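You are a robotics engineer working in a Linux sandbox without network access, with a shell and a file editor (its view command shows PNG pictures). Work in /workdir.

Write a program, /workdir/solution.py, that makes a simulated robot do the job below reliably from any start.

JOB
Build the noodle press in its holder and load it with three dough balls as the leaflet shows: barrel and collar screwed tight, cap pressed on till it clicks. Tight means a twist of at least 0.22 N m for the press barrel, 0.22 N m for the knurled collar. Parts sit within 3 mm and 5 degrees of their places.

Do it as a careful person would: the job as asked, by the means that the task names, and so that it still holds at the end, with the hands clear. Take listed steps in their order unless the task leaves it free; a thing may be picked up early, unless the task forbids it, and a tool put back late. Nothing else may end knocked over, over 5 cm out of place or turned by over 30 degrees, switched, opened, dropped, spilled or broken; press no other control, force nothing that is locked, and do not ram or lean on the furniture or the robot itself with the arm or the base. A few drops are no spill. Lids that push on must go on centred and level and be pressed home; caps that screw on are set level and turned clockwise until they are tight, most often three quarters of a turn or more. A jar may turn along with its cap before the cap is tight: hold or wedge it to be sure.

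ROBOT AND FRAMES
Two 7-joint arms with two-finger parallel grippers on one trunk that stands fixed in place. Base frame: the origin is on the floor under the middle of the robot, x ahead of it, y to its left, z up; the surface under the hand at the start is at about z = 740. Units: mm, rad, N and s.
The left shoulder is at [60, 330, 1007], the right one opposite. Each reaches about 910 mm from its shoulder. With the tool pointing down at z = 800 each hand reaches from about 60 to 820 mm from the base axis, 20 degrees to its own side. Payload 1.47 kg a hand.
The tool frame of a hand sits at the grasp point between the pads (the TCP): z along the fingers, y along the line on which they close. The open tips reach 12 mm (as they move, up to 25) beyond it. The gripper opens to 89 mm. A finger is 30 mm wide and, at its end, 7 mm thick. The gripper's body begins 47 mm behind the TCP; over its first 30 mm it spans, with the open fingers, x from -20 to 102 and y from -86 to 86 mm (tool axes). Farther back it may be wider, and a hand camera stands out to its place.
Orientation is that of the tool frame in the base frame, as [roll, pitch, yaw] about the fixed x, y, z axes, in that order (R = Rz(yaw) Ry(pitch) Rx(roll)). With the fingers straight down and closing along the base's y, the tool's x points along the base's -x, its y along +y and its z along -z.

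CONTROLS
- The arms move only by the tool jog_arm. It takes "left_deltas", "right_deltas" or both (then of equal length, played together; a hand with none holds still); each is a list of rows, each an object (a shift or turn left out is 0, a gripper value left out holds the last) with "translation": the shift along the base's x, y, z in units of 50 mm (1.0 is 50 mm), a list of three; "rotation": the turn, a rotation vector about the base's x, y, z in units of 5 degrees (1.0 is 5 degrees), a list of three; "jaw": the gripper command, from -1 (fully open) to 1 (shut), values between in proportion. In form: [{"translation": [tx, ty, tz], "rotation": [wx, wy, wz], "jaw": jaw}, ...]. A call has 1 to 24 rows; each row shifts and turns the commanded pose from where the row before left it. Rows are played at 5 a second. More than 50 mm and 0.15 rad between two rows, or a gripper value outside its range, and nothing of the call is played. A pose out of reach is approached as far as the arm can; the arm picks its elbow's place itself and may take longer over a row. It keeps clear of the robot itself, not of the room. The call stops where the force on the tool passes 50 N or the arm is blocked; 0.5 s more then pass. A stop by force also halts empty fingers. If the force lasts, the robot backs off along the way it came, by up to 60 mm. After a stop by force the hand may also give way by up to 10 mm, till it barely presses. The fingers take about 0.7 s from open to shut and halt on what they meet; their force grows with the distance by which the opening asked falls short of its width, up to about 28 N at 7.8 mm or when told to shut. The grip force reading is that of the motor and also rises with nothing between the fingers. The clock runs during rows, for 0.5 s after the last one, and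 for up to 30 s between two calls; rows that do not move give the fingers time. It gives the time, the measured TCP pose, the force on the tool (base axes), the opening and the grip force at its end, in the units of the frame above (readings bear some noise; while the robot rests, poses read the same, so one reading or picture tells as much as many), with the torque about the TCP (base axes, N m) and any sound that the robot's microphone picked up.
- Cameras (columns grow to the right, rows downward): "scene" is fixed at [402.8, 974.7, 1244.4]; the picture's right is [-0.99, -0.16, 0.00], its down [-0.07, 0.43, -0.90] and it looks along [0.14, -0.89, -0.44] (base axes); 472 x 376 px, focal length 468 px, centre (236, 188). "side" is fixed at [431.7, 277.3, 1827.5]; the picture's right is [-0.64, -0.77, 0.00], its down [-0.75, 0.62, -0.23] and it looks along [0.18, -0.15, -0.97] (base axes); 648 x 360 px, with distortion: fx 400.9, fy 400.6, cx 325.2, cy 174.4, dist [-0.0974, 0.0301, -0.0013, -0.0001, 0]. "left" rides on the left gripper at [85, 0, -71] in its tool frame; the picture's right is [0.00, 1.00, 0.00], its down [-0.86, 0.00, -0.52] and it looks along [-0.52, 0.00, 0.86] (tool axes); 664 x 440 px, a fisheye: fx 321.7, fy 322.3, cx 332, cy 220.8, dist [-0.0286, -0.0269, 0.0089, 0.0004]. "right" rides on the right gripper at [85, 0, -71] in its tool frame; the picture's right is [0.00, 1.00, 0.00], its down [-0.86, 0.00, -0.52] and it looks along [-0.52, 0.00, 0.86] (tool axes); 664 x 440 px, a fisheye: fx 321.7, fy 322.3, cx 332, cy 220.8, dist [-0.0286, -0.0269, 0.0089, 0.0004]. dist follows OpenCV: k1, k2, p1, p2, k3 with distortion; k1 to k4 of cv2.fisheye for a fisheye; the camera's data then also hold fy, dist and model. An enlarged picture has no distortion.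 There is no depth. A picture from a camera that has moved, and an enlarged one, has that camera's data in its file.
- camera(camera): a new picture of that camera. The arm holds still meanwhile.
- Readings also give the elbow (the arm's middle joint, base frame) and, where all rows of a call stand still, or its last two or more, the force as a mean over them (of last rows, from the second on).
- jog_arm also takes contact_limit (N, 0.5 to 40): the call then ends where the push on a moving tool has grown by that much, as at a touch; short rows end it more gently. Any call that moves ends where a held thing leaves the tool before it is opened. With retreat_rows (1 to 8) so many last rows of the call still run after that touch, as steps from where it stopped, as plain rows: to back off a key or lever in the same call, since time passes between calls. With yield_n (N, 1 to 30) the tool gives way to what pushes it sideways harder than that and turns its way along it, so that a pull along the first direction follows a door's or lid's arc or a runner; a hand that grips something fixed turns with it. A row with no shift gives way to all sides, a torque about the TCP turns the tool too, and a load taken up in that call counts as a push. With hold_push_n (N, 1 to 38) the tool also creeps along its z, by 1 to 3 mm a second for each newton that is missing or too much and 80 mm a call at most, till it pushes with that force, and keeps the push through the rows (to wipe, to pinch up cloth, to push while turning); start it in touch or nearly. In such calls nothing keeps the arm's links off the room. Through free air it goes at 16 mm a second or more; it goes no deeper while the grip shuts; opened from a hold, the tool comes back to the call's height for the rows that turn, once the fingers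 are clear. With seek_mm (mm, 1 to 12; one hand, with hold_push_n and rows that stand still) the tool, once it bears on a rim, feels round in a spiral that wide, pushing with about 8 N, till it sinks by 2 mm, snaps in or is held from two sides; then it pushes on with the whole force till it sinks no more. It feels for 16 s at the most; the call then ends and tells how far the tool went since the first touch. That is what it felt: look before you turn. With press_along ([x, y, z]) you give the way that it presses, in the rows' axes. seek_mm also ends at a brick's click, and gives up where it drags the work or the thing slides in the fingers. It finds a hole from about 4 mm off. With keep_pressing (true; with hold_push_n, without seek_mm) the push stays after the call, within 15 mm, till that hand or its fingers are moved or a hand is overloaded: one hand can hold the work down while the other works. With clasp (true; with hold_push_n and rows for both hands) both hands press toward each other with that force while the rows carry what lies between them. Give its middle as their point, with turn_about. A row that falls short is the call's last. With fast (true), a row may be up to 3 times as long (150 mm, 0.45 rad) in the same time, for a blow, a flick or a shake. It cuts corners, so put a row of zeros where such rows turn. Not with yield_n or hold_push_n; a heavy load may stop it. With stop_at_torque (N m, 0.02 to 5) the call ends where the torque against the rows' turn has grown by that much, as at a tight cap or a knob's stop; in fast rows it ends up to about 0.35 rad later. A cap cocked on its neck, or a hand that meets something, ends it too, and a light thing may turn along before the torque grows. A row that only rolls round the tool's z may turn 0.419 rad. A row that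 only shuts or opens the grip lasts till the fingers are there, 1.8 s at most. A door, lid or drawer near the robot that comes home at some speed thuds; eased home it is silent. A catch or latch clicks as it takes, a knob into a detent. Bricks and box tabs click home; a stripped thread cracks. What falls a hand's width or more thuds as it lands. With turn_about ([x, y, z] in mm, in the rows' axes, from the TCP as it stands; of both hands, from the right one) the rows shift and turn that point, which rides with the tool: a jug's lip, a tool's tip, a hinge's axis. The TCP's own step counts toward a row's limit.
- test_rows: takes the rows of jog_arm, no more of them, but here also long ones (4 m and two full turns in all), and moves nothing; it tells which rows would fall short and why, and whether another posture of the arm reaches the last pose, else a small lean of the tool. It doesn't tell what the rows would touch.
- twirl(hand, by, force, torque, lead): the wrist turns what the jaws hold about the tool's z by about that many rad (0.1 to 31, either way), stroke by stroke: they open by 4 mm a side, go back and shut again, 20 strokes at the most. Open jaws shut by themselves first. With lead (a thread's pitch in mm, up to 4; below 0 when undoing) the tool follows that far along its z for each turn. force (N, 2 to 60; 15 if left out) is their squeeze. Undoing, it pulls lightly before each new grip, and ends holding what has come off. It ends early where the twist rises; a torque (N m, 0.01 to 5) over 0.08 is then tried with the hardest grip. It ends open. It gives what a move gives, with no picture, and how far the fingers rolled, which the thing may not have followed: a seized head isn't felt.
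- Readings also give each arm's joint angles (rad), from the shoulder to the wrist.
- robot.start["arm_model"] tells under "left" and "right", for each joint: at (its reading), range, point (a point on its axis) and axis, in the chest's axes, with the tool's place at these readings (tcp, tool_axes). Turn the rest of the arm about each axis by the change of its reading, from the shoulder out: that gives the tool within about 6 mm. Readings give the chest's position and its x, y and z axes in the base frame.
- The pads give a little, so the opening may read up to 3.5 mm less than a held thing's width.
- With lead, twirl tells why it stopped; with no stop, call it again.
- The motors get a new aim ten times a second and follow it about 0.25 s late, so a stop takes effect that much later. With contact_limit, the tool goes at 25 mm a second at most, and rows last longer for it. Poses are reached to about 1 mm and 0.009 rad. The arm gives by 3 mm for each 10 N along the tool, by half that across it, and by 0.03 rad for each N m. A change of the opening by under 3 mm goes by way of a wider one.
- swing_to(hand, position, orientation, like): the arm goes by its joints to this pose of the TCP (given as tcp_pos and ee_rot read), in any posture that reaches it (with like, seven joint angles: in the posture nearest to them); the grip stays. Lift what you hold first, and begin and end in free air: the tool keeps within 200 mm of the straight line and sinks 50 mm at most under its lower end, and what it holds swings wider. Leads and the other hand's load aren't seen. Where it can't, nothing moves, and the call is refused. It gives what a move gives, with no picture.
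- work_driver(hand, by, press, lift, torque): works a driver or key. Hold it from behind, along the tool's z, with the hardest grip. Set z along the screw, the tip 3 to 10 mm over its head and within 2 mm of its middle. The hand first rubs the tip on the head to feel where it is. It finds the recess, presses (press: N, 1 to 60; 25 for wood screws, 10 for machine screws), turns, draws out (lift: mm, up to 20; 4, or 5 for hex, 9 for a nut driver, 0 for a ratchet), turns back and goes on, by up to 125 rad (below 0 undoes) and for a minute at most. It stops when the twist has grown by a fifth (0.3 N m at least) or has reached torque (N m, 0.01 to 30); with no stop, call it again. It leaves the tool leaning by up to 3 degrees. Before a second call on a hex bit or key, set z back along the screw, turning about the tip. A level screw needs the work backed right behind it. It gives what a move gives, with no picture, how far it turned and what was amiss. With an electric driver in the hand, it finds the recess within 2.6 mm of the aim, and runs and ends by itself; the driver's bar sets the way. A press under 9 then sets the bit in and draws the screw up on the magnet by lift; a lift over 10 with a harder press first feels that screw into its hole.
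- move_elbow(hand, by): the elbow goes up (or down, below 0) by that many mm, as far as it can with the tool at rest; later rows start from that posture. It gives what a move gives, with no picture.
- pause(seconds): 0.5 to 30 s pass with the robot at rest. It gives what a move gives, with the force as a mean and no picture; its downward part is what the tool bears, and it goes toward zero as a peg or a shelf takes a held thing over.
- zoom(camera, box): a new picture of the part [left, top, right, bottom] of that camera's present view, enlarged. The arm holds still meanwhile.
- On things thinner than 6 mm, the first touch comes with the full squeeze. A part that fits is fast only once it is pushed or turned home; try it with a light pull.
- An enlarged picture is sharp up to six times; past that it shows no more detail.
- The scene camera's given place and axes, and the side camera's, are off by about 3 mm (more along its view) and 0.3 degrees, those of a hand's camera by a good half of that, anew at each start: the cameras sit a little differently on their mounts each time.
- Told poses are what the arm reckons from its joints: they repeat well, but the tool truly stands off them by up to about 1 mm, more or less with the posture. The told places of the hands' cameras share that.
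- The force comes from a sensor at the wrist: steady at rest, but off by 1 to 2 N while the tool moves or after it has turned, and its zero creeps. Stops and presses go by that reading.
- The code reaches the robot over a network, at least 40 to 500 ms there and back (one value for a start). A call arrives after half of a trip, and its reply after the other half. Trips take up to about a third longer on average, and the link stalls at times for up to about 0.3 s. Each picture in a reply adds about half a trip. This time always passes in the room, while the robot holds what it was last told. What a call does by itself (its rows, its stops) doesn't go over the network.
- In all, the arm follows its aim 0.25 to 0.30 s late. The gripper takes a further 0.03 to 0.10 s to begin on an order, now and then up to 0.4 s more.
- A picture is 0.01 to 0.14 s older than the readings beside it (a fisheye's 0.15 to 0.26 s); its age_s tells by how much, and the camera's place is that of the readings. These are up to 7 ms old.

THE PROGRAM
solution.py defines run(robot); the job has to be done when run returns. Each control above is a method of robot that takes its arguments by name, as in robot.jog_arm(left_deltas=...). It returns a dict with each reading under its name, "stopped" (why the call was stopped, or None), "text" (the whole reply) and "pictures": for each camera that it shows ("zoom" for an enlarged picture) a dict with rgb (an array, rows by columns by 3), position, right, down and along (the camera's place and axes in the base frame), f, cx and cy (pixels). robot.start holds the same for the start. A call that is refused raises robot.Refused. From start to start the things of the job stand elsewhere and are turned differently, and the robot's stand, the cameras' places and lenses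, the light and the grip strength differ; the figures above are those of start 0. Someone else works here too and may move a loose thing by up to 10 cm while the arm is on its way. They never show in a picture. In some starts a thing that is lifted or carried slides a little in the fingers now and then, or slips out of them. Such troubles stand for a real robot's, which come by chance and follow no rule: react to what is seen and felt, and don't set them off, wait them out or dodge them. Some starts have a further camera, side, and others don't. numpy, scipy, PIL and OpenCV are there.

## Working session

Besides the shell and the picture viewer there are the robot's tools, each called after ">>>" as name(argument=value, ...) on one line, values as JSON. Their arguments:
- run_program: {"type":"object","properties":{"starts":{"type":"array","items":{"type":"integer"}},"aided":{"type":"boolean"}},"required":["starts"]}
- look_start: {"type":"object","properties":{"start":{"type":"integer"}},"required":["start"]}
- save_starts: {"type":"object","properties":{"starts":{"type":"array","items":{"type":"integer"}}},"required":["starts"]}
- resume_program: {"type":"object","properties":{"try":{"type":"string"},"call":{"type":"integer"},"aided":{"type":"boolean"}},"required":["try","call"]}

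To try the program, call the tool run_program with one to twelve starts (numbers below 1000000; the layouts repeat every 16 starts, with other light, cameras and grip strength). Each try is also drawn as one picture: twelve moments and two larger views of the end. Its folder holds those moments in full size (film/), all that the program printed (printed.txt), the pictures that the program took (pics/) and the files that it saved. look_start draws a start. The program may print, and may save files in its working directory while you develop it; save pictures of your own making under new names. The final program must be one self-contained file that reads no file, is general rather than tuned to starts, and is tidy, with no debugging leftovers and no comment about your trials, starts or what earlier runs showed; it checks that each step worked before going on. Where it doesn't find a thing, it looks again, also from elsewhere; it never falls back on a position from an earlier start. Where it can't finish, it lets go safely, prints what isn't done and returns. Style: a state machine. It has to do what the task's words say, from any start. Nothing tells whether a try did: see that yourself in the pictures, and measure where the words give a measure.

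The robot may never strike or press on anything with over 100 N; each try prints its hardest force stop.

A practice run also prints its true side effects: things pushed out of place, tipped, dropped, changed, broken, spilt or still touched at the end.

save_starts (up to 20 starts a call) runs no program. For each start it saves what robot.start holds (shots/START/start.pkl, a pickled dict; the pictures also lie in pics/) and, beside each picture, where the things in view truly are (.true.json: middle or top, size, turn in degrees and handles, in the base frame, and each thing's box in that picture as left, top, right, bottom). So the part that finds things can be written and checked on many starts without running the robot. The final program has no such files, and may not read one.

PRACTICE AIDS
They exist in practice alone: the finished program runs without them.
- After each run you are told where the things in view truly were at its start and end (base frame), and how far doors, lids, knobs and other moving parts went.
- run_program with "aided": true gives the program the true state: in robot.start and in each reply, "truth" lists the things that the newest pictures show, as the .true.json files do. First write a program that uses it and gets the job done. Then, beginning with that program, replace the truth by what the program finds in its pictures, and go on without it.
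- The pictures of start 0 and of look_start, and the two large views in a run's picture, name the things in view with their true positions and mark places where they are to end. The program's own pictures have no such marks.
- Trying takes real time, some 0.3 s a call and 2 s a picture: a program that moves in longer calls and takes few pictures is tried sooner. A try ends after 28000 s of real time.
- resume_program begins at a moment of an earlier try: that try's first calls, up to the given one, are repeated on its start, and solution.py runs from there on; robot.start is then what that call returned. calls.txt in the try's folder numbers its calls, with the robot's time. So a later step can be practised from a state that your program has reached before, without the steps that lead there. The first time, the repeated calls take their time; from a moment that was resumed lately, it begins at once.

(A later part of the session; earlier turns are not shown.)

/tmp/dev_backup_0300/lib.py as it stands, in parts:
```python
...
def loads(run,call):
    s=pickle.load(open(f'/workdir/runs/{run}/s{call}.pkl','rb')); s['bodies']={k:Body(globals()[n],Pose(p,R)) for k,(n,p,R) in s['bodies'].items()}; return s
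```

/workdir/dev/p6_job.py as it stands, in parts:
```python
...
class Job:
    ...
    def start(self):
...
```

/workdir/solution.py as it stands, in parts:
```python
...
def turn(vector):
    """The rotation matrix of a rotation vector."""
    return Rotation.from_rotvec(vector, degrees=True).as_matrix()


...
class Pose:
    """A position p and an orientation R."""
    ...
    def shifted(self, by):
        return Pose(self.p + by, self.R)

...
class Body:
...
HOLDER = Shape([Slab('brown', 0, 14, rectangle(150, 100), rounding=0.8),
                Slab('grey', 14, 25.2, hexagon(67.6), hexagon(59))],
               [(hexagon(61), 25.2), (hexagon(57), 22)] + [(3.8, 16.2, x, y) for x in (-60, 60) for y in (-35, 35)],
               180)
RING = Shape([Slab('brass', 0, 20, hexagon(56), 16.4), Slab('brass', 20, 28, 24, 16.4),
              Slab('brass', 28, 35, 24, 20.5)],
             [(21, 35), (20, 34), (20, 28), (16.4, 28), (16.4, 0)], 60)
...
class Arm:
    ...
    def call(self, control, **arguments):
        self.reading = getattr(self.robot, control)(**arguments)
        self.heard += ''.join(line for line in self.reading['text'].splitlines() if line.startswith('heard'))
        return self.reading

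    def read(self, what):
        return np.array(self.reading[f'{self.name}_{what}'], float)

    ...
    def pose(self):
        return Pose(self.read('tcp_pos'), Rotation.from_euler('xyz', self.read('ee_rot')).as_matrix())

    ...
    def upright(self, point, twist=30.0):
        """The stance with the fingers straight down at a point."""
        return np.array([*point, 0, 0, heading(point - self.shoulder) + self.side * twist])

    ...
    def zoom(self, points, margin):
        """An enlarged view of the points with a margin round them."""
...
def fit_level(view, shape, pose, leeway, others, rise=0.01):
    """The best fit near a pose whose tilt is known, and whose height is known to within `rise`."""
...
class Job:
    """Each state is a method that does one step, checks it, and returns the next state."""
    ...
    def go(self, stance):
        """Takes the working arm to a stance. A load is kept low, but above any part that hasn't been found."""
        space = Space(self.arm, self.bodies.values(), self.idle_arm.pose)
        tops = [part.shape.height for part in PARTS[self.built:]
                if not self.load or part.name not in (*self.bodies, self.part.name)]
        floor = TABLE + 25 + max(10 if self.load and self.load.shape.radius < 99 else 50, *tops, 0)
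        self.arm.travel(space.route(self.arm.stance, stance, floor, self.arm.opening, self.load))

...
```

```bash
cd /workdir/dev; cat dbg.py t19.py lib.py x8.py build.sh show.sh resume.sh; ls ../runs | tail -50
```

```text
# ---- dev only
import pickle, time, traceback, os
np.set_printoptions(precision=1,suppress=True,linewidth=200,floatmode='fixed')
_out=open('out.txt','w'); _ims=[]; _J=[None]; _depth=[0]; _calls=[0]
def P(*a): print(*a,file=_out,flush=True)
_NAME={id(v):k for k,v in list(globals().items()) if isinstance(v,Shape)}
_TN={'RING':'six-sided die ring','DIE':'seven-hole die','SEAL':'rubber seal','YOKE':'dark handle yoke','BALL':'stiff dough ball','PEG':'plunger peg','BAR':'pale plunger bar','BARREL':'press barrel','COLLAR':'knurled collar','CAP':'plunger cap'}
_truth=[[]]
def _overlay(view,body,others,text,size=300):
    uv=view.project(body.pose.outward(visible_edges(view,body,others)[0])); im=np.ascontiguousarray(view.rgb)
    if len(uv)>3: c=(uv.min(0)+uv.max(0))/2; h=(uv.max(0)-uv.min(0)).max()/2*1.3+4
    else: c=view.size/2; h=view.size[0]/2
    k=size/(2*h); o=c-h
    im=cv2.warpAffine(im,np.array([[k,0,-k*o[0]],[0,k,-k*o[1]]]),(size,size))
    for u in uv[::2]: cv2.circle(im,tuple(np.round((u-o)*k*16).astype(int).tolist()),10,(0,255,255),-1,cv2.LINE_AA,4)
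    cv2.putText(im,text,(3,13),0,0.42,(0,0,0),3); cv2.putText(im,text,(3,13),0,0.42,(255,255,0),1)
    return im
def _flat(x):
    if isinstance(x,Pose): return ('Pose',x.p,x.R)
    if isinstance(x,Body): return ('Body',_NAME[id(x.shape)],x.pose.p,x.pose.R)
    return [_flat(y) for y in x] if isinstance(x,(list,tuple)) else x
def _wrap(name):
    f=globals()[name]
    def g(view,shape,*a,**k):
        _depth[0]+=1
        try: s=f(view,shape,*a,**k)
        finally: _depth[0]-=1
        if not _depth[0]:
            b=Body(shape,s.pose); n=_NAME[id(shape)]
            ts=[t for t in _truth[0] if t['name']==_TN.get(n)]; tt=''
            if ts:
                t=min(ts,key=lambda t:norm(t['centre']-b.middle)); tt=f"err {b.middle-t['centre']} true tilt {t['tilt']} yaw {t['yaw']}"
            P(f'     #{len(_ims)} {name} {n} {b.middle} tilt {s.pose.tilt:.1f} yaw {s.pose.yaw:.1f} e {s.edges:.2f} c {s.colour:.2f}',tt)
            pickle.dump((name,n,cv2.imencode('.jpg',view.rgb,[1,97,cv2.IMWRITE_JPEG_SAMPLING_FACTOR,cv2.IMWRITE_JPEG_SAMPLING_FACTOR_444])[1],cv2.imencode('.png',view.uncovered)[1],_flat([view.pose,view.focal,view.centre,view.fisheye,view.wood]),_flat(a),k,_flat(s.pose),ts),open('f%03d.pkl'%len(_ims),'wb'))
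            _ims.append(1); cv2.imwrite('f%03d.jpg'%(len(_ims)-1),_overlay(view,b,a[2] if len(a)>2 else (),f'{len(_ims)-1} {name} {n} {s.edges:.2f}')[...,::-1])
        return s
    globals()[name]=g
_fp=fit_peg
def fit_peg_(view,shape,seat,_,others): return _fp(view,seat,others)
for _n in ('fit_loose','fit_level','fit_freely','refine','fit_peg_'): _wrap(_n)
def fit_peg(view,seat,others): return fit_peg_(view,PEG,seat,0,others)
class _Robot:
    def __init__(s,r): s.r=r; s.start=r.start; s.Refused=r.Refused; s.t=0
    def __getattr__(s,n):
        def f(**k):
            _calls[0]+=1; r=getattr(s.r,n)(**k)
            if n in('camera','zoom'): _truth[0]=r.get('truth') or []
            if 't' in r and n not in('camera','zoom','test_rows'):
                s.t=r['t']; h=k.get('hand') or ('left' if 'left_deltas' in k else 'right')
                o={a:b for a,b in k.items() if 'deltas' not in a and a not in('hand','press_along','turn_about')}
                ex=[l[:170] for l in r['text'].split('\n') if not l.startswith(('left_','right_','chest','t:')) and 'allow a turn' not in l and 'stops so far' not in l]
                ex=['touch' if 'changed by as much' in l else l for l in ex]
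                if ex or set(o)-{'contact_limit'}: P('    ',_calls[0],n,o,r[h+'_tcp_pos'],'F',r[h+'_contact_force'],'w',r[h+'_opening'],*ex)
            return r
        return f
def _state(name):
    f=getattr(Job,name)
    def g(self):
        P(f'[{_calls[0]} t={self.robot.t:.0f} cpu={time.process_time():.0f}] {name} {self.part.name}')
        if name=='choose' or name=='recover':
            pickle.dump(dict(bodies={k:(_NAME[id(b.shape)],b.pose.p,b.pose.R) for k,b in self.bodies.items()},bare=np.packbits(self.planner.bare>.5),built=self.built,part=PARTS.index(self.part),arm=self.arm.name,arms=[(a.wood,a.lens_error) for a in self.arms],state=name),open(f's{_calls[0]}.pkl','wb'))
        try: return f(self)
        except Trouble as e: P('  TROUBLE',e); raise
        finally:
            p=self.plan
            if name=='approach' and p and p.arm: P(f'     plan {p.arm.name} cost {p.cost:.1f} grasp {p.grasp.cost:.1f} lean {180-p.grasp.tool.tilt:.0f} twist {p.arm.twist(p.arm.stance_of(p.pick.tool)):.0f} open {p.pick.opening}','aside' if p.aside else '')
            if name=='pick': P('     weight',self.arm.read('contact_force'),'grip',self.arm.read('gripper_force'))
            if name=='calibrate': P('     lens',[a.lens_error for a in self.arms])
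            if name=='carry' and self.load: P('     load',self.load.pose.p,'w',self.arm.opening,'twist %.0f'%self.arm.twist(self.arm.stance))
    setattr(Job,name,g)
_states=list(Job.__dict__); _states=[n for n in _states[_states.index('start'):] if not n.startswith('_')]
for _n in _states: _state(_n)
def run(robot):
    r=_Robot(robot)
    if robot.start.get('t',1)>0: r.start=robot.pause(seconds=0.5)
    j=Job(r)
    if robot.start.get('t',1)>0:
        s=pickle.loads(_RESUME)
        j.bodies={k:Body(globals()[n],Pose(p,R)) for k,(n,p,R) in s['bodies'].items()}; j.ground[1]=2e-5; _b=np.unpackbits(s['bare']); _w=GROUND.shape[1]; _n=len(_b)//_w; j.ground[0][-_n:]=2e-5*_b[:_n*_w].reshape(_n,_w)
        j.built=s['built']; j.surveyed=True; j.part=PARTS[s['part']]; j.arm=j.arms[s['arm']=='right']
        for a,(w,e) in zip(j.arms,s['arms']): a.wood,a.lens_error=w,e
        j.start=getattr(j,s['state'])
    try: j.run()
    except Exception: P(traceback.format_exc()); print(traceback.format_exc()[-600:])
from lib import *
import sys
run=sys.argv[1]
for i in range(int(sys.argv[2]),int(sys.argv[3])):
    try: F=loadf(run,i)
    except FileNotFoundError: break
    if F.name!='fit_loose' or not F.ts: continue
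    mid=F.pose.outward(F.shape.middle); t=min(F.ts,key=lambda t:norm(t['centre']-mid))
    if norm(t['centre']-mid)>12 or F.pose.tilt>10: continue
    rise=(F.view.pose.p-mid)/(F.view.pose.p-mid)[2]
    s=max((fit_level(F.view,F.shape,F.pose.shifted(rise*dz),2,[],rise=20) for dz in (0,5)),key=lambda s:s.edges)
    print(i,F.n,F.view.pose.p.round(),(s.pose.outward(F.shape.middle)-t['centre']).round(1),'%.2f'%s.edges)
import glob,pickle,json,os,time
for f in sorted(glob.glob('/workdir/dev/p[0-9]_*.py')): exec(compile(open(f).read(),f,'exec'))
np.set_printoptions(precision=2,suppress=True,linewidth=200)
def overlay(view,bodies,others=(),crop=None,size=None,text=None):
    im=np.ascontiguousarray(view.rgb).copy(); k=1; o=np.zeros(2)
    uvs=[view.project(b.pose.outward(visible_edges(view,b,others)[0])) for b in bodies]
    if crop and sum(map(len,uvs)):
        a=np.concatenate(uvs); c=(a.min(0)+a.max(0))/2; h=(a.max(0)-a.min(0)).max()/2*crop+4
        k=size/(2*h); o=c-h
        im=cv2.warpAffine(im,np.array([[k,0,-k*o[0]],[0,k,-k*o[1]]]),(size,size),flags=cv2.INTER_CUBIC)
    elif size:
        k=size/im.shape[1]; im=cv2.warpAffine(im,np.array([[k,0,0],[0,k,0.]]),(size,size),flags=cv2.INTER_AREA)
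    for uv in uvs:
        for u in uv: cv2.circle(im,tuple(np.round((u-o)*k*16).astype(int).tolist()),16,(0,255,255),-1,cv2.LINE_AA,4)
    if text:
        for i,t in enumerate(text.split('\n')):
            cv2.putText(im,t,(3,13+14*i),0,0.42,(0,0,0),3); cv2.putText(im,t,(3,13+14*i),0,0.42,(255,255,0),1)
    return im
def sheet(ims,cols,name='/workdir/pics/m1.png'):
    ims=list(ims)
    while len(ims)%cols: ims.append(ims[0]*0)
    cv2.imwrite(name,np.vstack([np.hstack(ims[i:i+cols]) for i in range(0,len(ims),cols)])[...,::-1])
SH={'six-sided die ring':RING,'seven-hole die':DIE,'rubber seal':SEAL,'dark handle yoke':YOKE,'stiff dough ball':BALL,'plunger peg':PEG,'pale plunger bar':BAR,'press barrel':BARREL,'knurled collar':COLLAR,'plunger cap':CAP}
def tbody(t): return Body(SH[t['name']],Pose((*t['centre'][:2],t['foot_top_z'][0] if not t['tilt'] else t['centre'][2]-SH[t['name']].height/2),turn(t['yaw']*Z)))
def fake(name,reading,wood=None):
    a=Arm.__new__(Arm); a.name=name; a.reading=reading; a.wood=wood; a.lens_error=np.zeros(3); a.side=1 if name=='left' else -1; a.shoulder=np.array([60,330*a.side,1007.]); return a
def load14(d):
    log,T=pickle.load(open(d+'/log.pkl','rb')); wood={}; W=[];Zs=[]
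    for k,h,i,r,p,t in log:
        if k=='wide' and i==1: wood[h]=fake(h,r).view_of(p).table_colour()
    for k,h,i,r,p,t in log: (W if k=='wide' else Zs).append((fake(h,r,wood[h]).view_of(p),t))
    return W,Zs,[t for t in T if t['name'] in SH]
D14=sorted(glob.glob('/workdir/runs/014_*'),key=lambda s:int(s.split('start')[1]))
def unflat(x):
    if isinstance(x,(list,tuple)) and len(x) and isinstance(x[0],str):
        return Pose(*x[1:]) if x[0]=='Pose' else Body(globals()[x[1]],Pose(*x[2:]))
    return [unflat(y) for y in x] if isinstance(x,(list,tuple)) else x
def loadf(run,i):
    name,n,jpg,png,v,a,k,p,ts=pickle.load(open('/workdir/runs/%s/f%03d.pkl'%(run,i),'rb'))
    w=View.__new__(View); w.rgb=cv2.imdecode(jpg,1); w.size=np.array(w.rgb.shape[1::-1]); w.uncovered=cv2.imdecode(png,0); w.pose,w.focal,w.centre,w.fisheye,w.wood=unflat(v); w.likeness={}; w.levels={}
    from types import SimpleNamespace as S
    return S(name=name,n=n,shape=globals()[n],view=w,a=unflat(a),k=k,pose=unflat(p),ts=ts)
def loadpic(run,name,wood=None):
    d=json.load(open(f'/workdir/runs/{run}/pics/{name}.json')); d['rgb']=cv2.imread(f'/workdir/runs/{run}/pics/{name}.png')[...,::-1].copy(); return View(d,wood)
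def loads(run,call):
    s=pickle.load(open(f'/workdir/runs/{run}/s{call}.pkl','rb')); s['bodies']={k:Body(globals()[n],Pose(p,R)) for k,(n,p,R) in s['bodies'].items()}; return s

np.set_printoptions(precision=2,suppress=True,linewidth=200)
def run(robot):
    j=Job(robot)
    def probe(tag):
        arm=j.arm; h=Pose((645,120,740),turn(90*Z))
        v=arm.zoom(h.outward(HOLDER.hull),8); v.pose=v.pose.shifted(-arm.pose.R@arm.lens_error)
        mid=h.outward(HOLDER.middle); rise=(v.pose.p-mid)/(v.pose.p-mid)[2]
        s=max((fit_level(v,HOLDER,h.shifted(rise*dz),6,[],rise=20) for dz in (-4,0,5)),key=lambda s:s.edges)
        print(tag,'t',arm.reading['t'],arm.name,arm.pose.p,'q',arm.read('joint angles'),'el',arm.read('elbow').round(),'cam',arm.pose.inward(v.pose.p).round(1),'holder',(s.pose.p-h.p).round(1),'%.2f'%s.edges,arm.reading['chest position'])
    go=j.go
    def go2(st):
        go(st)
        if j.arm.name=='left' and 'holder' in j.bodies: probe('go')
    j.go=go2
    j.start(); probe('start'); j.calibrate(); j.survey()
    j.use(j.arms[0])
    for k in (0,1,2,1): j.go_to_lookout(*LOOKOUTS[k])
    j.arm.call('pause',seconds=20); probe('pause')
    for by in (60,-120,60):
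        j.arm.call('move_elbow',hand='left',by=by); probe('elbow')
#!/bin/sh
cd /workdir/dev; cat p[0-9]_*.py "$@" > ../solution.py; python3 -m py_compile ../solution.py; rm -rf ../__pycache__
#!/bin/sh
sed -n "/${2:-choose}/,\$p" /workdir/runs/$1/out.txt | grep -v '\] \(choose\|release\|check\|pick\|carry\)\| refine \| weight \| load \[' | sed 's/^ *//;s/jog_arm //;s/contact_limit/cl/;s/true tilt/tt/;s/fit_//;s/ cpu=[0-9]*//;s/  */ /g' | sed "s/'by': -*6.283185307179586, //;s/'force': 25, 'torque': 0.35, 'lead': 3.0//" | sed 's/; the commanded pose.*//;s/ tool went since the first touch//;s/it sank and bears again.*/sank/' | cut -c1-${3:-170}
#!/bin/sh
# resume.sh RUN CALL
cd /workdir/dev; ./build.sh dbg.py $3; python3 -c "print('_RESUME=',repr(open('/workdir/runs/$1/s$2.pkl','rb').read()))" >> ../solution.py
028_start15
029_start15
030_start15
031_start14
032_start1
032_start15
032_start16
032_start18
032_start19
032_start20
032_start22
032_start5
033_start23
033_start24
033_start25
033_start26
034_start18
035_start27
035_start28
035_start29
035_start30
035_start33
036_start39
036_start40
036_start41
036_start42
036_start43
036_start44
036_start45
037_start42
038_start45
039_start45
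040_start42
041_start43
042_start43
043_start36
043_start37
044_start46
044_start47
044_start48
044_start49
044_start50
044_start51
044_start52
044_start53
044_start54
044_start55
044_start56
044_start57
045_start50
```

```bash
cd /workdir/dev; head -120 ../runs/044_start50/out.txt | cut -c1-190
```

```text
[2 t=0 cpu=0] start die ring
     #0 fit_loose HOLDER [641.3 119.7 752.6] tilt 0.0 yaw 89.8 e 0.57 c 0.84 
[12 t=17 cpu=5] calibrate die ring
     #1 fit_level HOLDER [644.9 121.3 750.2] tilt 0.0 yaw 89.9 e 0.87 c 0.87 
     #2 fit_level HOLDER [646.1 120.4 749.9] tilt 0.0 yaw 89.7 e 0.89 c 0.86 
     #3 fit_level HOLDER [644.7 119.1 750.4] tilt 0.0 yaw 90.0 e 0.88 c 0.87 
     #4 fit_level HOLDER [644.0 120.9 750.8] tilt 0.0 yaw 90.2 e 0.90 c 0.91 
     #5 fit_level HOLDER [646.1 120.8 749.0] tilt 0.0 yaw 89.7 e 0.89 c 0.85 
     #6 fit_level HOLDER [643.6 121.1 750.9] tilt 0.0 yaw 89.5 e 0.89 c 0.82 
     #7 fit_level HOLDER [645.3 118.4 750.9] tilt 0.0 yaw 89.7 e 0.89 c 0.90 
     #8 fit_level HOLDER [648.4 119.5 750.2] tilt 0.0 yaw 89.6 e 0.83 c 0.89 
     lens [array([-1.1, -0.3, -2.3]), array([ 1.5,  0.9, -2.4])]
[31 t=65 cpu=8] survey die ring
     #9 fit_loose YOKE [773.0 279.1 749.0] tilt 0.0 yaw 89.9 e 0.84 c 0.95 err [4.0 1.1 0.0] true tilt 0 yaw -90.0
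     #10 fit_loose BAR [768.0 -67.3 748.0] tilt 0.0 yaw 81.9 e 0.83 c 0.82 err [ 2.0 -2.3  0.0] true tilt 0 yaw -98.0
     #11 fit_loose PEG [534.0  49.4 792.5] tilt 0.0 yaw 0.0 e 0.93 c 0.78 err [0.0 0.4 0.5] true tilt 0 yaw -24.0
     #12 fit_loose RING [545.3 261.0 757.5] tilt 0.0 yaw 16.9 e 0.85 c 0.90 err [1.3 1.0 0.5] true tilt 0 yaw -103.0
     #13 fit_loose COLLAR [500.7 460.1 747.0] tilt 0.0 yaw 0.0 e 0.31 c 0.75 err [100.7 408.1   0.0] true tilt 0 yaw 11.0
     #14 fit_loose SEAL [590.8 402.1 742.5] tilt 0.0 yaw 0.0 e 0.91 c 1.00 err [2.8 2.1 0.5] true tilt 0 yaw 96.0
     #15 fit_loose DIE [564.7 183.8 747.0] tilt 0.0 yaw -3.1 e 0.89 c 0.79 err [0.7 0.8 0.0] true tilt 0 yaw -63.0
     #16 fit_loose BALL [631.7 -97.6 753.9] tilt 0.0 yaw -0.0 e 0.97 c 1.00 err [ 0.7 -1.6 -0.1] true tilt 0 yaw -165.0
     #17 fit_loose COLLAR [ 798.8 -689.0  747.0] tilt 0.0 yaw 0.0 e 0.50 c 0.16 err [ 398.8 -741.0    0.0] true tilt 0 yaw 11.0
     #18 fit_loose COLLAR [ 798.8 -689.1  747.0] tilt 0.0 yaw 0.0 e 0.49 c 0.16 err [ 398.8 -741.1   -0.0] true tilt 0 yaw 11.0
     #19 fit_loose BALL [475.7  19.5 753.8] tilt 0.0 yaw 0.0 e 0.93 c 0.98 err [ 1.7  1.5 -0.2] true tilt 0 yaw 141.0
     #20 fit_loose BALL [468.3 113.7 753.8] tilt 0.0 yaw 0.0 e 0.92 c 0.96 err [ 3.3  1.7 -0.2] true tilt 0 yaw -91.0
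     #21 fit_loose COLLAR [402.4  52.3 747.0] tilt 0.0 yaw 0.0 e 0.90 c 1.00 err [ 2.4  0.3 -0.0] true tilt 0 yaw 11.0
     #22 fit_loose CAP [395.1 -58.3 750.5] tilt 0.0 yaw -0.0 e 0.93 c 0.99 err [2.1 0.7 0.5] true tilt 0 yaw -34.0
     #23 fit_loose BARREL [499.0 456.5 803.5] tilt 0.0 yaw -0.0 e 0.85 c 0.83 err [1.0 1.5 0.5] true tilt 0 yaw 132.0
[56 t=101 cpu=26] choose die ring
[56 t=101 cpu=27] approach die ring
     #24 fit_loose RING [543.9 258.3 757.5] tilt 0.0 yaw 17.0 e 0.53 c 0.88 err [-0.1 -1.7  0.5] true tilt 0 yaw -103.0
     plan left cost 0.1 grasp 0.0 lean 0 twist 160 open 64 
[59 t=109 cpu=28] search die ring
     #25 fit_loose DIE [565.3 181.3 752.6] tilt 1.0 yaw -3.0 e 0.95 c 0.87 err [ 1.3 -1.7  5.6] true tilt 0 yaw -63.0
     #26 fit_loose SEAL [590.2 402.0 742.5] tilt 0.0 yaw -0.0 e 0.65 c 0.97 err [2.2 2.0 0.5] true tilt 0 yaw 96.0
     #27 fit_loose COLLAR [399.9  49.4 752.3] tilt 0.6 yaw 0.0 e 0.92 c 1.00 err [-0.1 -2.6  5.3] true tilt 0 yaw 11.0
     #28 fit_loose BALL [466.5 110.2 759.2] tilt 0.0 yaw 0.0 e 0.97 c 0.80 err [ 1.5 -1.8  5.2] true tilt 0 yaw -91.0
     #29 fit_loose RING [545.8 257.8 762.3] tilt 0.6 yaw 16.8 e 0.89 c 0.85 err [ 1.8 -2.2  5.3] true tilt 0 yaw -103.0
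     #30 fit_loose BARREL [500.7 458.3 803.5] tilt 0.0 yaw 0.0 e 0.60 c 0.80 err [2.7 3.3 0.5] true tilt 0 yaw 132.0
     #31 fit_loose BALL [474.3  13.6 753.9] tilt 0.0 yaw 0.0 e 0.92 c 0.99 err [ 0.3 -4.4 -0.1] true tilt 0 yaw 141.0
     #32 fit_loose PEG [536.2  45.0 792.5] tilt 0.0 yaw -0.0 e 0.78 c 0.96 err [ 2.2 -4.0  0.5] true tilt 0 yaw -24.0
     #33 fit_loose BALL [633.9 -96.4 753.8] tilt 0.0 yaw -0.0 e 0.92 c 0.98 err [ 2.9 -0.4 -0.2] true tilt 0 yaw -165.0
     #34 fit_loose CAP [395.1 -58.0 750.5] tilt 0.0 yaw -0.0 e 0.96 c 0.99 err [2.1 1.0 0.5] true tilt 0 yaw -34.0
     #35 fit_loose YOKE [774.7 274.3 749.0] tilt 0.0 yaw 90.3 e 0.61 c 0.95 err [ 5.7 -3.7  0.0] true tilt 0 yaw -90.0
[99 t=183 cpu=43] choose die ring
[99 t=183 cpu=43] approach die ring
     #36 fit_loose RING [545.7 258.6 762.5] tilt 0.7 yaw 17.0 e 0.90 c 0.93 err [ 1.7 -1.4  5.5] true tilt 0 yaw -103.0
     plan left cost 0.1 grasp 0.0 lean 0 twist 175 open 64 
[102 t=188 cpu=45] pick die ring
     weight [ 0.6 -0.3 -4.0] grip 27.6
[107 t=198 cpu=45] carry die ring
     #37 refine RING [618.0 167.4 803.6] tilt 0.3 yaw -30.6 e 0.90 c 0.67 err [ 1.0 -1.6  5.6] true tilt 1 yaw -150.0
     #38 fit_freely RING [618.0 167.4 803.6] tilt 0.3 yaw -30.6 e 0.91 c 0.66 err [ 1.0 -1.6  5.6] true tilt 1 yaw -150.0
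     #39 fit_level HOLDER [647.8 119.9 752.6] tilt 0.0 yaw 90.1 e 0.52 c 0.83 
     load [ 0.1  0.3 44.4] w 48.1 twist 136
[110 t=201 cpu=46] insert die ring
     116 jog_arm {'contact_limit': 4} [647.3, 120.2, 813.7] F [-1.1, -0.6, -3.0] w 48.1 touch
     #40 refine RING [647.6 119.8 786.4] tilt 0.6 yaw -30.1 e 0.90 c 0.71 err [ 1.6 -1.2  6.4] true tilt 0 yaw -150.0
     #41 fit_freely RING [647.6 119.8 786.4] tilt 0.7 yaw -30.1 e 0.89 c 0.71 err [ 1.6 -1.2  6.4] true tilt 0 yaw -150.0
     118 jog_arm {'hold_push_n': 6, 'seek_mm': 3} [645.9, 119.7, 804.7] F [-0.2, -0.5, -1.4] w 48.1 the left tool went since the first touch: [-1.6, 0.2, -8.8] stopped in row 3 (left hand): 
     119 jog_arm {'contact_limit': 4} [645.9, 119.7, 804.7] F [-0.3, -0.3, -1.8] w 48.1 touch
     #42 refine RING [646.1 120.0 776.8] tilt 0.2 yaw -29.9 e 0.83 c 0.67 err [ 1.1 -1.0  4.8] true tilt 0 yaw -150.0
     #43 fit_freely RING [646.1 120.0 776.8] tilt 0.2 yaw -29.7 e 0.83 c 0.66 err [ 1.1 -1.0  4.8] true tilt 0 yaw -150.0
     121 jog_arm {'hold_push_n': 6, 'seek_mm': 3} [645.1, 118.7, 804.9] F [1.6, -0.6, -1.2] w 48.1 the left tool went since the first touch: [-1.6, -0.7, 0.2] stopped in row 3 (left hand): i
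     122 jog_arm {'contact_limit': 4} [645.3, 118.8, 804.8] F [0.9, -0.3, -1.2] w 48.1 touch
     #44 refine RING [645.6 119.0 777.4] tilt 0.6 yaw -30.2 e 0.85 c 0.61 err [ 1.6 -1.0  5.4] true tilt 1 yaw -150.0
     #45 fit_freely RING [645.6 119.0 777.4] tilt 0.6 yaw -30.2 e 0.85 c 0.61 err [ 1.6 -1.0  5.4] true tilt 1 yaw -150.0
     124 jog_arm {'hold_push_n': 6, 'seek_mm': 3} [646.6, 119.7, 804.4] F [-0.7, 0.2, -0.9] w 48.1 the left tool went since the first touch: [1.2, 0.6, -0.4] stopped in row 3 (left hand): it
  TROUBLE it stuck 6 mm above its place
[124 t=233 cpu=49] recover die ring
[125 t=235 cpu=49] carry die ring
     #46 refine RING [620.1 167.7 802.5] tilt 0.8 yaw -30.2 e 0.90 c 0.68 err [ 1.1 -1.3  5.5] true tilt 0 yaw -150.0
     #47 fit_freely RING [620.1 167.7 802.6] tilt 0.8 yaw -30.2 e 0.90 c 0.68 err [ 1.1 -1.3  5.6] true tilt 0 yaw -150.0
     #48 fit_level HOLDER [647.7 120.1 752.6] tilt 0.0 yaw 90.0 e 0.54 c 0.83 
     load [ 0.5  0.1 44.4] w 48.1 twist 136
[128 t=236 cpu=50] insert die ring
     134 jog_arm {'contact_limit': 4} [648.1, 120.5, 813.7] F [-0.4, 0.0, -2.0] w 48.1 touch
     #49 refine RING [648.6 120.5 787.1] tilt 0.7 yaw -29.8 e 0.89 c 0.67 err [ 1.6 -1.5  6.1] true tilt 1 yaw -150.0
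     #50 fit_freely RING [648.6 120.5 787.1] tilt 0.8 yaw -29.8 e 0.89 c 0.66 err [ 1.6 -1.5  6.1] true tilt 1 yaw -150.0
     136 jog_arm {'hold_push_n': 6, 'seek_mm': 3} [646.4, 119.5, 804.3] F [-1.1, -0.8, -1.3] w 48.1 the left tool went since the first touch: [-2.2, -0.8, -9.5] stopped in row 3 (left hand):
     137 jog_arm {'contact_limit': 4} [646.7, 119.4, 804.2] F [-0.1, -1.0, -2.3] w 48.1 touch
[137 t=252 cpu=51] release die ring
[140 t=256 cpu=51] check die ring
     #51 fit_freely RING [647.0 118.9 776.8] tilt 0.6 yaw 89.9 e 0.89 c 0.82 err [ 2.0 -2.1  5.8] true tilt 0 yaw -150.0
[141 t=256 cpu=51] accept die ring
[141 t=256 cpu=51] choose die ring
[141 t=256 cpu=52] approach die
     #52 fit_loose DIE [562.3 181.6 747.0] tilt 0.0 yaw -3.3 e 0.60 c 0.76 err [-1.7 -1.4  0.0] true tilt 0 yaw -63.0
     plan left cost 0.5 grasp 0.0 lean 0 twist 194 open 55 
[144 t=262 cpu=53] search die
     #53 fit_loose SEAL [589.6 402.2 742.5] tilt 0.0 yaw -0.0 e 0.79 c 1.00 err [1.6 2.2 0.5] true tilt 0 yaw 96.0
     #54 fit_loose PEG [527.4  40.2 792.5] tilt 0.0 yaw 0.0 e 0.41 c 0.65 err [-6.6 -8.8  0.5] true tilt 0 yaw -24.0
     #55 fit_loose CAP [392.7 -61.0 756.6] tilt 0.7 yaw -0.0 e 0.78 c 0.97 err [-0.3 -2.0  6.6] true tilt 0 yaw -34.0
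     #56 fit_loose PEG [533.6  46.7 798.2] tilt 1.2 yaw 0.0 e 0.71 c 0.63 err [-0.4 -2.3  6.2] true tilt 0 yaw -24.0
     #57 fit_loose DIE [476.8 -42.3 759.5] tilt 90.0 yaw 141.6 e 0.19 c 1.00 err [ -87.2 -225.3   12.5] true tilt 0 yaw -63.0
     #58 fit_loose DIE [562.4 181.7 747.0] tilt 0.0 yaw -3.2 e 0.54 c 0.76 err [-1.6 -1.3  0.0] true tilt 0 yaw -63.0
     #59 fit_loose DIE [567.4 179.9 759.5] tilt 90.0 yaw -6.2 e 0.35 c 0.93 err [ 3.4 -3.1 12.5] true tilt 0 yaw -63.0
     #60 fit_loose BARREL [500.5 458.0 803.5] tilt 0.0 yaw 0.0 e 0.62 c 0.78 err [2.5 3.0 0.5] true tilt 0 yaw 132.0
     #61 fit_loose BALL [474.2  13.8 753.9] tilt 0.0 yaw 0.0 e 0.92 c 0.99 err [ 0.2 -4.2 -0.1] true tilt 0 yaw 141.0
     #62 fit_loose BALL [466.5 109.3 753.9] tilt 0.0 yaw 0.0 e 0.91 c 0.99 err [ 1.5 -2.7 -0.1] true tilt 0 yaw -91.0
     #63 fit_loose DIE [564.9 181.3 752.6] tilt 0.3 yaw -3.0 e 0.96 c 0.99 err [ 0.9 -1.7  5.6] true tilt 0 yaw -63.0
     #64 fit_loose COLLAR [401.2  49.8 752.4] tilt 0.5 yaw 0.0 e 0.93 c 0.84 err [ 1.2 -2.2  5.4] true tilt 0 yaw 11.0
     #65 fit_loose BALL [634.4 -96.0 753.8] tilt 0.0 yaw -0.0 e 0.92 c 0.97 err [ 3.4 -0.0 -0.2] true tilt 0 yaw -165.0
     #66 fit_loose YOKE [772.2 275.3 754.3] tilt 1.0 yaw 90.1 e 0.83 c 0.94 err [ 3.2 -2.7  5.3] true tilt 0 yaw -90.0
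[188 t=343 cpu=70] choose die
[188 t=343 cpu=71] approach die
     #67 fit_loose DIE [565.1 182.2 752.2] tilt 1.0 yaw -3.1 e 0.90 c 0.75 err [ 1.1 -0.8  5.2] true tilt 0 yaw -63.0
     plan left cost 0.5 grasp 0.0 lean 0 twist 193 open 55 
[191 t=349 cpu=72] pick die
     weight [-0.2 -0.3 -1.3] grip 27.8
[199 t=360 cpu=72] carry die
     #68 refine DIE [600.4 147.5 815.2] tilt 0.6 yaw -29.4 e 0.95 c 0.69 err [ 1.4 -0.5  5.2] true tilt 1 yaw -89.0
     #69 fit_freely DIE [600.4 147.5 815.2] tilt 0.7 yaw -29.4 e 0.94 c 0.69 err [ 1.4 -0.5  5.2] true tilt 1 yaw -89.0
     #70 fit_level RING [647.3 119.3 771.5] tilt 0.0 yaw 89.8 e 0.53 c 0.64 err [ 2.3 -1.7  0.5] true tilt 0 yaw -150.0
     load [ 0.1  0.7 30.0] w 37.3 twist 169
[202 t=362 cpu=73] insert die
     208 jog_arm {'contact_limit': 4} [647.4, 119.8, 818.2] F [-0.3, -0.1, 0.1] w 37.3 touch
     #71 refine DIE [647.6 119.9 795.3] tilt 0.8 yaw -29.9 e 0.86 c 0.69 err [ 1.6 -1.1  6.3] true tilt 0 yaw -90.0
     #72 fit_freely DIE [647.3 120.0 795.0] tilt 0.6 yaw -29.8 e 0.85 c 0.69 err [ 1.3 -1.0  6.0] true tilt 0 yaw -90.0
     210 jog_arm {'hold_push_n': 6, 'seek_mm': 3} [647.4, 119.4, 818.0] F [-2.7, -3.7, 5.1] w 37.3 the left tool went since the first touch: [0.0, -0.4, -0.2]
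```

```bash
cd /workdir/dev; grep -H "lens \[" ../runs/0{31,32,33,35,36,43,44}_*/out.txt | sed 's/..\/runs\///;s/out.txt://;s/array//g'
```

```text
031_start14/     lens [([ 4.0,  1.5, -2.8]), ([ 0.6, -1.6, -3.7])]
032_start1/     lens [([ 2.1, -0.7, -1.7]), ([-0.7,  0.6,  0.2])]
032_start15/     lens [([ 0.4, -0.3, -1.5]), ([ 0.8, -1.3, -1.3])]
032_start16/     lens [([ 0.1, -0.6, -2.6]), ([-1.3, -0.7, -0.5])]
032_start18/     lens [([ 0.4, -0.8, -2.7]), ([-3.3,  0.2, -2.1])]
032_start19/     lens [([-2.7, -1.7,  0.5]), ([-2.0, -2.5,  0.6])]
032_start20/     lens [([ 2.7,  0.8, -2.6]), ([ 2.4,  0.4, -2.8])]
032_start22/     lens [([ 1.7,  0.7, -1.7]), ([-0.2,  1.2, -2.1])]
032_start5/     lens [([-1.0, -0.3, -0.3]), ([ 1.4, -1.9, -3.9])]
033_start23/     lens [([ 1.7, -1.6, -2.2]), ([ 0.4,  0.9, -2.5])]
033_start24/     lens [([-0.1, -1.5, -1.4]), ([ 1.1, -0.2,  1.9])]
033_start25/     lens [([ 0.2,  1.8, -3.7]), ([ 1.9,  2.7, -4.0])]
033_start26/     lens [([ 1.1,  0.5, -0.8]), ([ 0.9, -1.7, -3.8])]
035_start27/     lens [([-2.1, -0.0,  0.4]), ([-0.6,  0.4, -2.8])]
035_start28/     lens [([ 0.8, -0.4,  0.1]), ([ 1.1, -2.6,  1.9])]
035_start29/     lens [([ 0.3,  0.4, -2.2]), ([ 0.6,  1.2, -2.5])]
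035_start30/     lens [([ 1.1, -0.9, -3.7]), ([-1.9, -0.3, -2.0])]
035_start33/     lens [([-1.6,  1.2, -1.4]), ([-1.3,  1.2, -3.0])]
036_start39/     lens [([ 2.9, -0.2,  0.1]), ([ 0.8, -2.5, -2.0])]
036_start40/     lens [([0.4, 1.5, 0.3]), ([ 1.7,  0.6, -2.8])]
036_start41/     lens [([ 0.3,  1.3, -3.7]), ([ 0.3,  2.3, -1.9])]
036_start42/     lens [([ 0.2,  1.1, -1.4]), ([-1.6,  0.2,  0.8])]
036_start43/     lens [([ 0.1, -1.2, -2.8]), ([-0.4,  1.7, -2.3])]
036_start44/     lens [([-2.9, -1.2, -1.4]), ([-3.4, -0.7,  2.3])]
036_start45/     lens [([ 1.2,  2.1, -1.8]), ([-0.5,  0.9,  1.3])]
043_start36/     lens [([ 0.7, -0.8, -3.2]), ([ 0.8, -1.4, -1.1])]
043_start37/     lens [([-2.6,  0.4, -2.5]), ([-2.5, -1.1,  1.6])]
044_start46/     lens [([ 0.0,  0.6, -3.5]), ([-1.2,  1.6, -0.9])]
044_start47/     lens [([ 0.4,  1.0, -1.5]), ([-0.5,  1.4, -1.9])]
044_start48/     lens [([ 1.0, -1.4, -4.1]), ([ 1.4, -0.4, -4.0])]
044_start49/     lens [([ 3.8,  0.4, -2.2]), ([0.5, 0.2, 0.7])]
044_start50/     lens [([-1.1, -0.3, -2.3]), ([ 1.5,  0.9, -2.4])]
044_start51/     lens [([-0.6,  0.3, -0.4]), ([-0.8, -2.1, -0.3])]
044_start52/     lens [([-0.2,  0.4, -0.4]), ([-0.4,  0.4,  0.3])]
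044_start53/     lens [([-0.6, -2.0, -1.2]), ([ 0.4,  1.6, -4.1])]
044_start54/     lens [([-0.5, -0.3, -0.7]), ([ 3.1,  1.5, -2.6])]
044_start55/     lens [([ 2.7, -0.1, -1.1]), ([ 1.8, -1.1,  0.5])]
044_start56/     lens [([-0.5, -1.0,  0.7]), ([ 0.3,  0.4, -4.0])]
044_start57/     lens [([-0.0, -1.6, -0.2]), ([-1.9,  1.0,  3.1])]
```

```bash
cd /workdir/runs/044_start50; ls | grep -v '^f[0-9]' | head -40; sed -n 50,64p calls.txt | cut -c1-200; cat printed.txt | head -20
```

```text
calls.txt
film
film.png
out.txt
pics
printed.txt
s124.pkl
s141.pkl
s188.pkl
s216.pkl
s234.pkl
s243.pkl
s271.pkl
s289.pkl
s298.pkl
s326.pkl
s344.pkl
s353.pkl
s396.pkl
s417.pkl
s441.pkl
s450.pkl
s492.pkl
s520.pkl
s537.pkl
s546.pkl
s56.pkl
s99.pkl
solution.py
50 88.5 s zoom
51 91.9 s jog_arm
52 96.6 s jog_arm
53 96.8 s camera
54 97.5 s zoom
55 101.1 s jog_arm
56 101.3 s camera
57 103.6 s jog_arm
58 108.9 s jog_arm
59 109.1 s zoom
60 109.9 s camera
61 110.1 s zoom
62 111.1 s zoom
63 111.9 s zoom
64 112.7 s zoom
die ring: it stuck 6 mm above its place
die: it stuck 4 mm above its place
die: it stuck 3 mm above its place
die: it stuck 3 mm above its place
die: it stuck 2 mm above its place
die: it stuck 3 mm above its place
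die: it stuck 3 mm above its place
die: it stuck 2 mm above its place
die: it stuck 3 mm above its place
die: it stuck 2 mm above its place
die: it is not where it was put down
Not done: fitting the die, fitting the seal, fitting the barrel, fitting the yoke, fitting the collar, fitting the dough ball 1, fitting the dough ball 2, fitting the dough ball 3, fitting the peg, fitting the bar, fitting the cap.
```

```bash
cd /workdir; python3 -c "
import pickle,glob,pprint
f=sorted(glob.glob('shots/*/start.pkl'))[0]
s=pickle.load(open(f,'rb')); pprint.pprint(s['arm_model'],width=200)"
```

```text
{'left': {'at': [1.01997, -0.63198, -0.56235, 2.13873, -0.32079, 1.55788, -2.58693],
          'axis': [[0.0, 0.0, -1.0], [0.8521, 0.5233, 0.0], [0.3092, -0.5034, -0.8069], [0.4957, 0.8093, -0.315], [-0.8505, 0.5259, 0.0127], [0.5259, 0.8505, 0.0004], [-0.0004, -0.0002, 1.0]],
          'point': [[60.0, 330.0, 0.0], [60.0, 330.0, 0.0], [-30.6, 477.5, 236.4], [12.0, 461.6, 262.6], [316.9, 301.8, 331.8], [316.9, 301.8, 331.8], [381.6, 261.8, 234.9]],
          'range': [[-3.05433, 3.05433], [-2.02458, 2.05949], [-3.05433, 3.05433], [-0.05236, 3.15905], [-3.05433, 3.05433], [-1.65806, 3.10669], [-3.05433, 3.05433]],
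          'slides': [False, False, False, False, False, False, False],
          'tcp': [381.7, 261.8, 85.1],
          'tool_axes': [[-1.0, -0.0009, -0.0004], [-0.0009, 1.0, 0.0002], [0.0004, 0.0002, -1.0]]},
 'right': {'at': [0.65869, -0.12147, 0.06702, 1.8675, 0.0082, 1.39504, -2.41798],
           'axis': [[0.0, 0.0, 1.0], [-0.6121, 0.7908, 0.0], [-0.0958, -0.0741, 0.9926], [-0.6633, 0.7483, -0.0081], [0.7378, 0.6521, -0.1746], [-0.6622, 0.7493, 0.0], [0.0001, 0.0001, -1.0]],
           'point': [[60.0, -330.0, 0.0], [60.0, -330.0, 0.0], [31.9, -351.7, 290.8], [70.9, -317.1, 297.2], [333.3, -84.3, 313.7], [333.3, -84.3, 313.7], [390.3, -34.0, 216.7]],
           'range': [[-3.05433, 3.05433], [-2.02458, 2.05949], [-3.05433, 3.05433], [-0.05236, 3.15905], [-3.05433, 3.05433], [-1.65806, 3.10669], [-3.05433, 3.05433]],
           'slides': [False, False, False, False, False, False, False],
           'tcp': [390.3, -34.0, 66.9],
           'tool_axes': [[-1.0, -0.0003, -0.0001], [-0.0003, 1.0, 0.0001], [0.0001, 0.0001, -1.0]]}}
```

```bash
cd /workdir/dev; cat > x9.py <<'E'

import pickle
np.set_printoptions(precision=2,suppress=True,linewidth=200)
def run(robot):
    class R:
        def __init__(s): s.start=robot.pause(seconds=.5)
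        def __getattr__(s,n): return getattr(robot,n)
    j=Job(R()); s=pickle.loads(_RESUME)
    j.bodies={k:Body(globals()[n],Pose(p,R)) for k,(n,p,R) in s['bodies'].items()}
    for a,(w,e) in zip(j.arms,s['arms']): a.wood,a.lens_error=w,e
    arm=j.arms[0]
    ring=Body(RING,Pose((544,260,740),turn(17*Z))); holder=Body(HOLDER,Pose((645,120,740),turn(90*Z)))
    def probe(tag,b=ring):
        h=b.pose; v=arm.zoom(b.hull,8)
        rise=(v.pose.p-b.middle)/(v.pose.p-b.middle)[2]
        s=max((fit_level(v,b.shape,h.shifted(rise*dz),6,[],rise=20) for dz in (-4,0,5)),key=lambda s:s.edges)
        print(tag,'t',arm.reading['t'],arm.pose.p,'q',arm.read('joint angles'),'el',arm.read('elbow').round(),'err',(s.pose.p-h.p).round(1),'%.2f'%s.edges,arm.reading['chest position'],arm.reading['chest axes'][2])
    probe('here')
    for by in (-40,-40,40,40,40):
        arm.call('move_elbow',hand='left',by=by); probe('elbow')
    for tw in (205,115,25):
        j.go(arm.upright(holder.middle+175*Z,tw)); probe('holder',holder)
    j.go(arm.upright(holder.middle+300*Z,115)); probe('high',holder)
    arm.call('swing_to',hand='left',position=list(arm.pose.p),orientation=list(arm.read('ee_rot')),like=[0.3,.6,0,1.4,0,1.2,-.9]); probe('swung',holder)
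    j.go(arm.upright(holder.middle+175*Z,115)); probe('holder',holder)
E
./build.sh x9.py; python3 -c "print('_RESUME=',repr(open('/workdir/runs/044_start50/s56.pkl','rb').read()))" >> ../solution.py
```

```text
(no output)
```

>>> resume_program(try="044_start50", call=58)

```text
start 50: the program ran to its end; ended at 144 s after 26 calls; force stops 0; side effects: none; picture: runs/046_start50/film.png
truly, at the start (base frame, mm): six-sided die ring middle [544.0, 260.0, 757.0], turned -103.0 degrees; seven-hole die middle [564.0, 183.0, 747.0], turned -63.0 degrees; rubber seal middle [588.0, 400.0, 742.0], turned 96.0 degrees; dark handle yoke middle [769.0, 278.0, 749.0], turned -90.0 degrees; stiff dough ball middle [631.0, -96.0, 754.0], turned -165.0 degrees; stiff dough ball middle [465.0, 112.0, 754.0], turned -91.0 degrees; stiff dough ball middle [474.0, 18.0, 754.0], turned 141.0 degrees; plunger peg middle [534.0, 49.0, 792.0], turned -24.0 degrees; pale plunger bar middle [766.0, -65.0, 748.0], turned -98.0 degrees; press barrel middle [498.0, 455.0, 803.0], turned 132.0 degrees; knurled collar middle [400.0, 52.0, 747.0], turned 11.0 degrees; plunger cap middle [393.0, -59.0, 750.0], turned -34.0 degrees
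truly, at the end (base frame, mm): six-sided die ring middle [544.0, 260.0, 757.0], turned -103.0 degrees; seven-hole die middle [564.0, 183.0, 747.0], turned -63.0 degrees; rubber seal middle [588.0, 400.0, 742.0], turned 96.0 degrees; dark handle yoke middle [769.0, 278.0, 749.0], turned -90.0 degrees; stiff dough ball middle [631.0, -96.0, 754.0], turned -165.0 degrees; stiff dough ball middle [465.0, 112.0, 754.0], turned -91.0 degrees; stiff dough ball middle [474.0, 18.0, 754.0], turned 141.0 degrees; plunger peg middle [534.0, 49.0, 792.0], turned -24.0 degrees; pale plunger bar middle [766.0, -65.0, 748.0], turned -98.0 degrees; press barrel middle [498.0, 455.0, 803.0], turned 132.0 degrees; knurled collar middle [400.0, 52.0, 747.0], turned 11.0 degrees; plunger cap middle [393.0, -59.0, 750.0], turned -34.0 degrees; press leaflet middle [966.0, 93.0, 873.0], turned -87.0 degrees
here t 110.1 [544.  261.7 843.8] q [-2.13 -0.36  2.23  2.12  0.39  0.83 -0.63] el [ 167.  238. 1269.] err [ 1.4 -1.9  4.7] 0.90 [-0.0, 0.0, 1007.0] [0.0, 0.0, 1.0]
elbow t 112.5 [545.1 261.4 844.4] q [-1.85 -0.64  1.88  2.08  0.75  0.99 -0.87] el [ 161.  164. 1233.] err [ 1.  -2.6  3.2] 0.91 [-0.0, -0.1, 1007.0] [0.0, 0.0, 1.0]
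elbow t 114.3 [544.7 261.7 843.8] q [-1.79 -0.83  1.75  2.06  0.94  1.12 -0.98] el [ 160.  124. 1198.] err [ 0.8 -2.6  2.6] 0.91 [-0.0, 0.0, 1007.0] [0.0, 0.0, 1.0]
elbow t 116.2 [544.6 261.8 843.6] q [-1.85 -0.65  1.88  2.08  0.76  0.99 -0.88] el [ 161.  163. 1231.] err [ 1.1 -2.1  3.5] 0.91 [-0.0, 0.0, 1007.0] [0.0, 0.0, 1.0]
elbow t 118.2 [544.5 261.8 843.8] q [-2.14 -0.36  2.24  2.12  0.39  0.83 -0.63] el [ 167.  238. 1269.] err [ 1.6 -1.6  4.5] 0.90 [-0.0, 0.1, 1007.0] [0.0, 0.0001, 1.0]
elbow t 120.1 [544.5 261.5 843.7] q [-2.29 -0.31  2.4   2.13  0.29  0.81 -0.56] el [ 170.  258. 1274.] err [ 1.8 -1.7  5. ] 0.89 [-0.0, 0.0, 1007.0] [0.0, 0.0, 1.0]
holder t 123.3 [645.6 121.  927.5] q [-2.3  -0.67  2.42  1.37  0.44  1.26  0.19] el [ 228.  195. 1212.] err [ 1.7 -2.5  4.7] 0.87 [-0.0, 0.1, 1007.0] [0.0, 0.0001, 1.0]
holder t 127.4 [644.8 119.  927.9] q [-2.4  -0.63  2.57  1.38  0.35  1.24 -1.33] el [ 232.  210. 1218.] err [ 1.6 -1.7  5.7] 0.86 [-0.0, 0.0, 1007.0] [0.0, 0.0, 1.0]
holder t 131.4 [644.9 120.  927.5] q [-2.45 -0.6   2.66  1.39  0.28  1.22 -2.87] el [ 232.  218. 1223.] err [ 1.5 -1.1  5.3] 0.89 [-0.0, 0.0, 1007.0] [0.0, 0.0, 1.0]
high t 135.8 [ 644.6  119.9 1053. ] q [-2.38 -0.67  2.38  1.    0.44  1.61 -1.34] el [ 237.  211. 1214.] err [ 0.9 -1.7  4.1] 0.87 [-0.0, 0.0, 1007.0] [0.0, 0.0, 1.0]
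swung t 140.7 [ 644.5  119.7 1053.8] q [ 0.3   0.57  0.07  1.01 -0.04  1.56 -1.11] el [ 251.  266. 1226.] err [-0.9 -0.8 -0.7] 0.86 [-0.0, -0.1, 1007.0] [0.0, -0.0001, 1.0]
holder t 143.7 [645.3 119.2 927.3] q [ 0.28  0.56  0.09  1.39 -0.05  1.19 -1.11] el [ 250.  270. 1228.] err [-0.6 -0.1 -0.6] 0.87 [-0.0, 0.0, 1007.0] [0.0, 0.0, 1.0]
```

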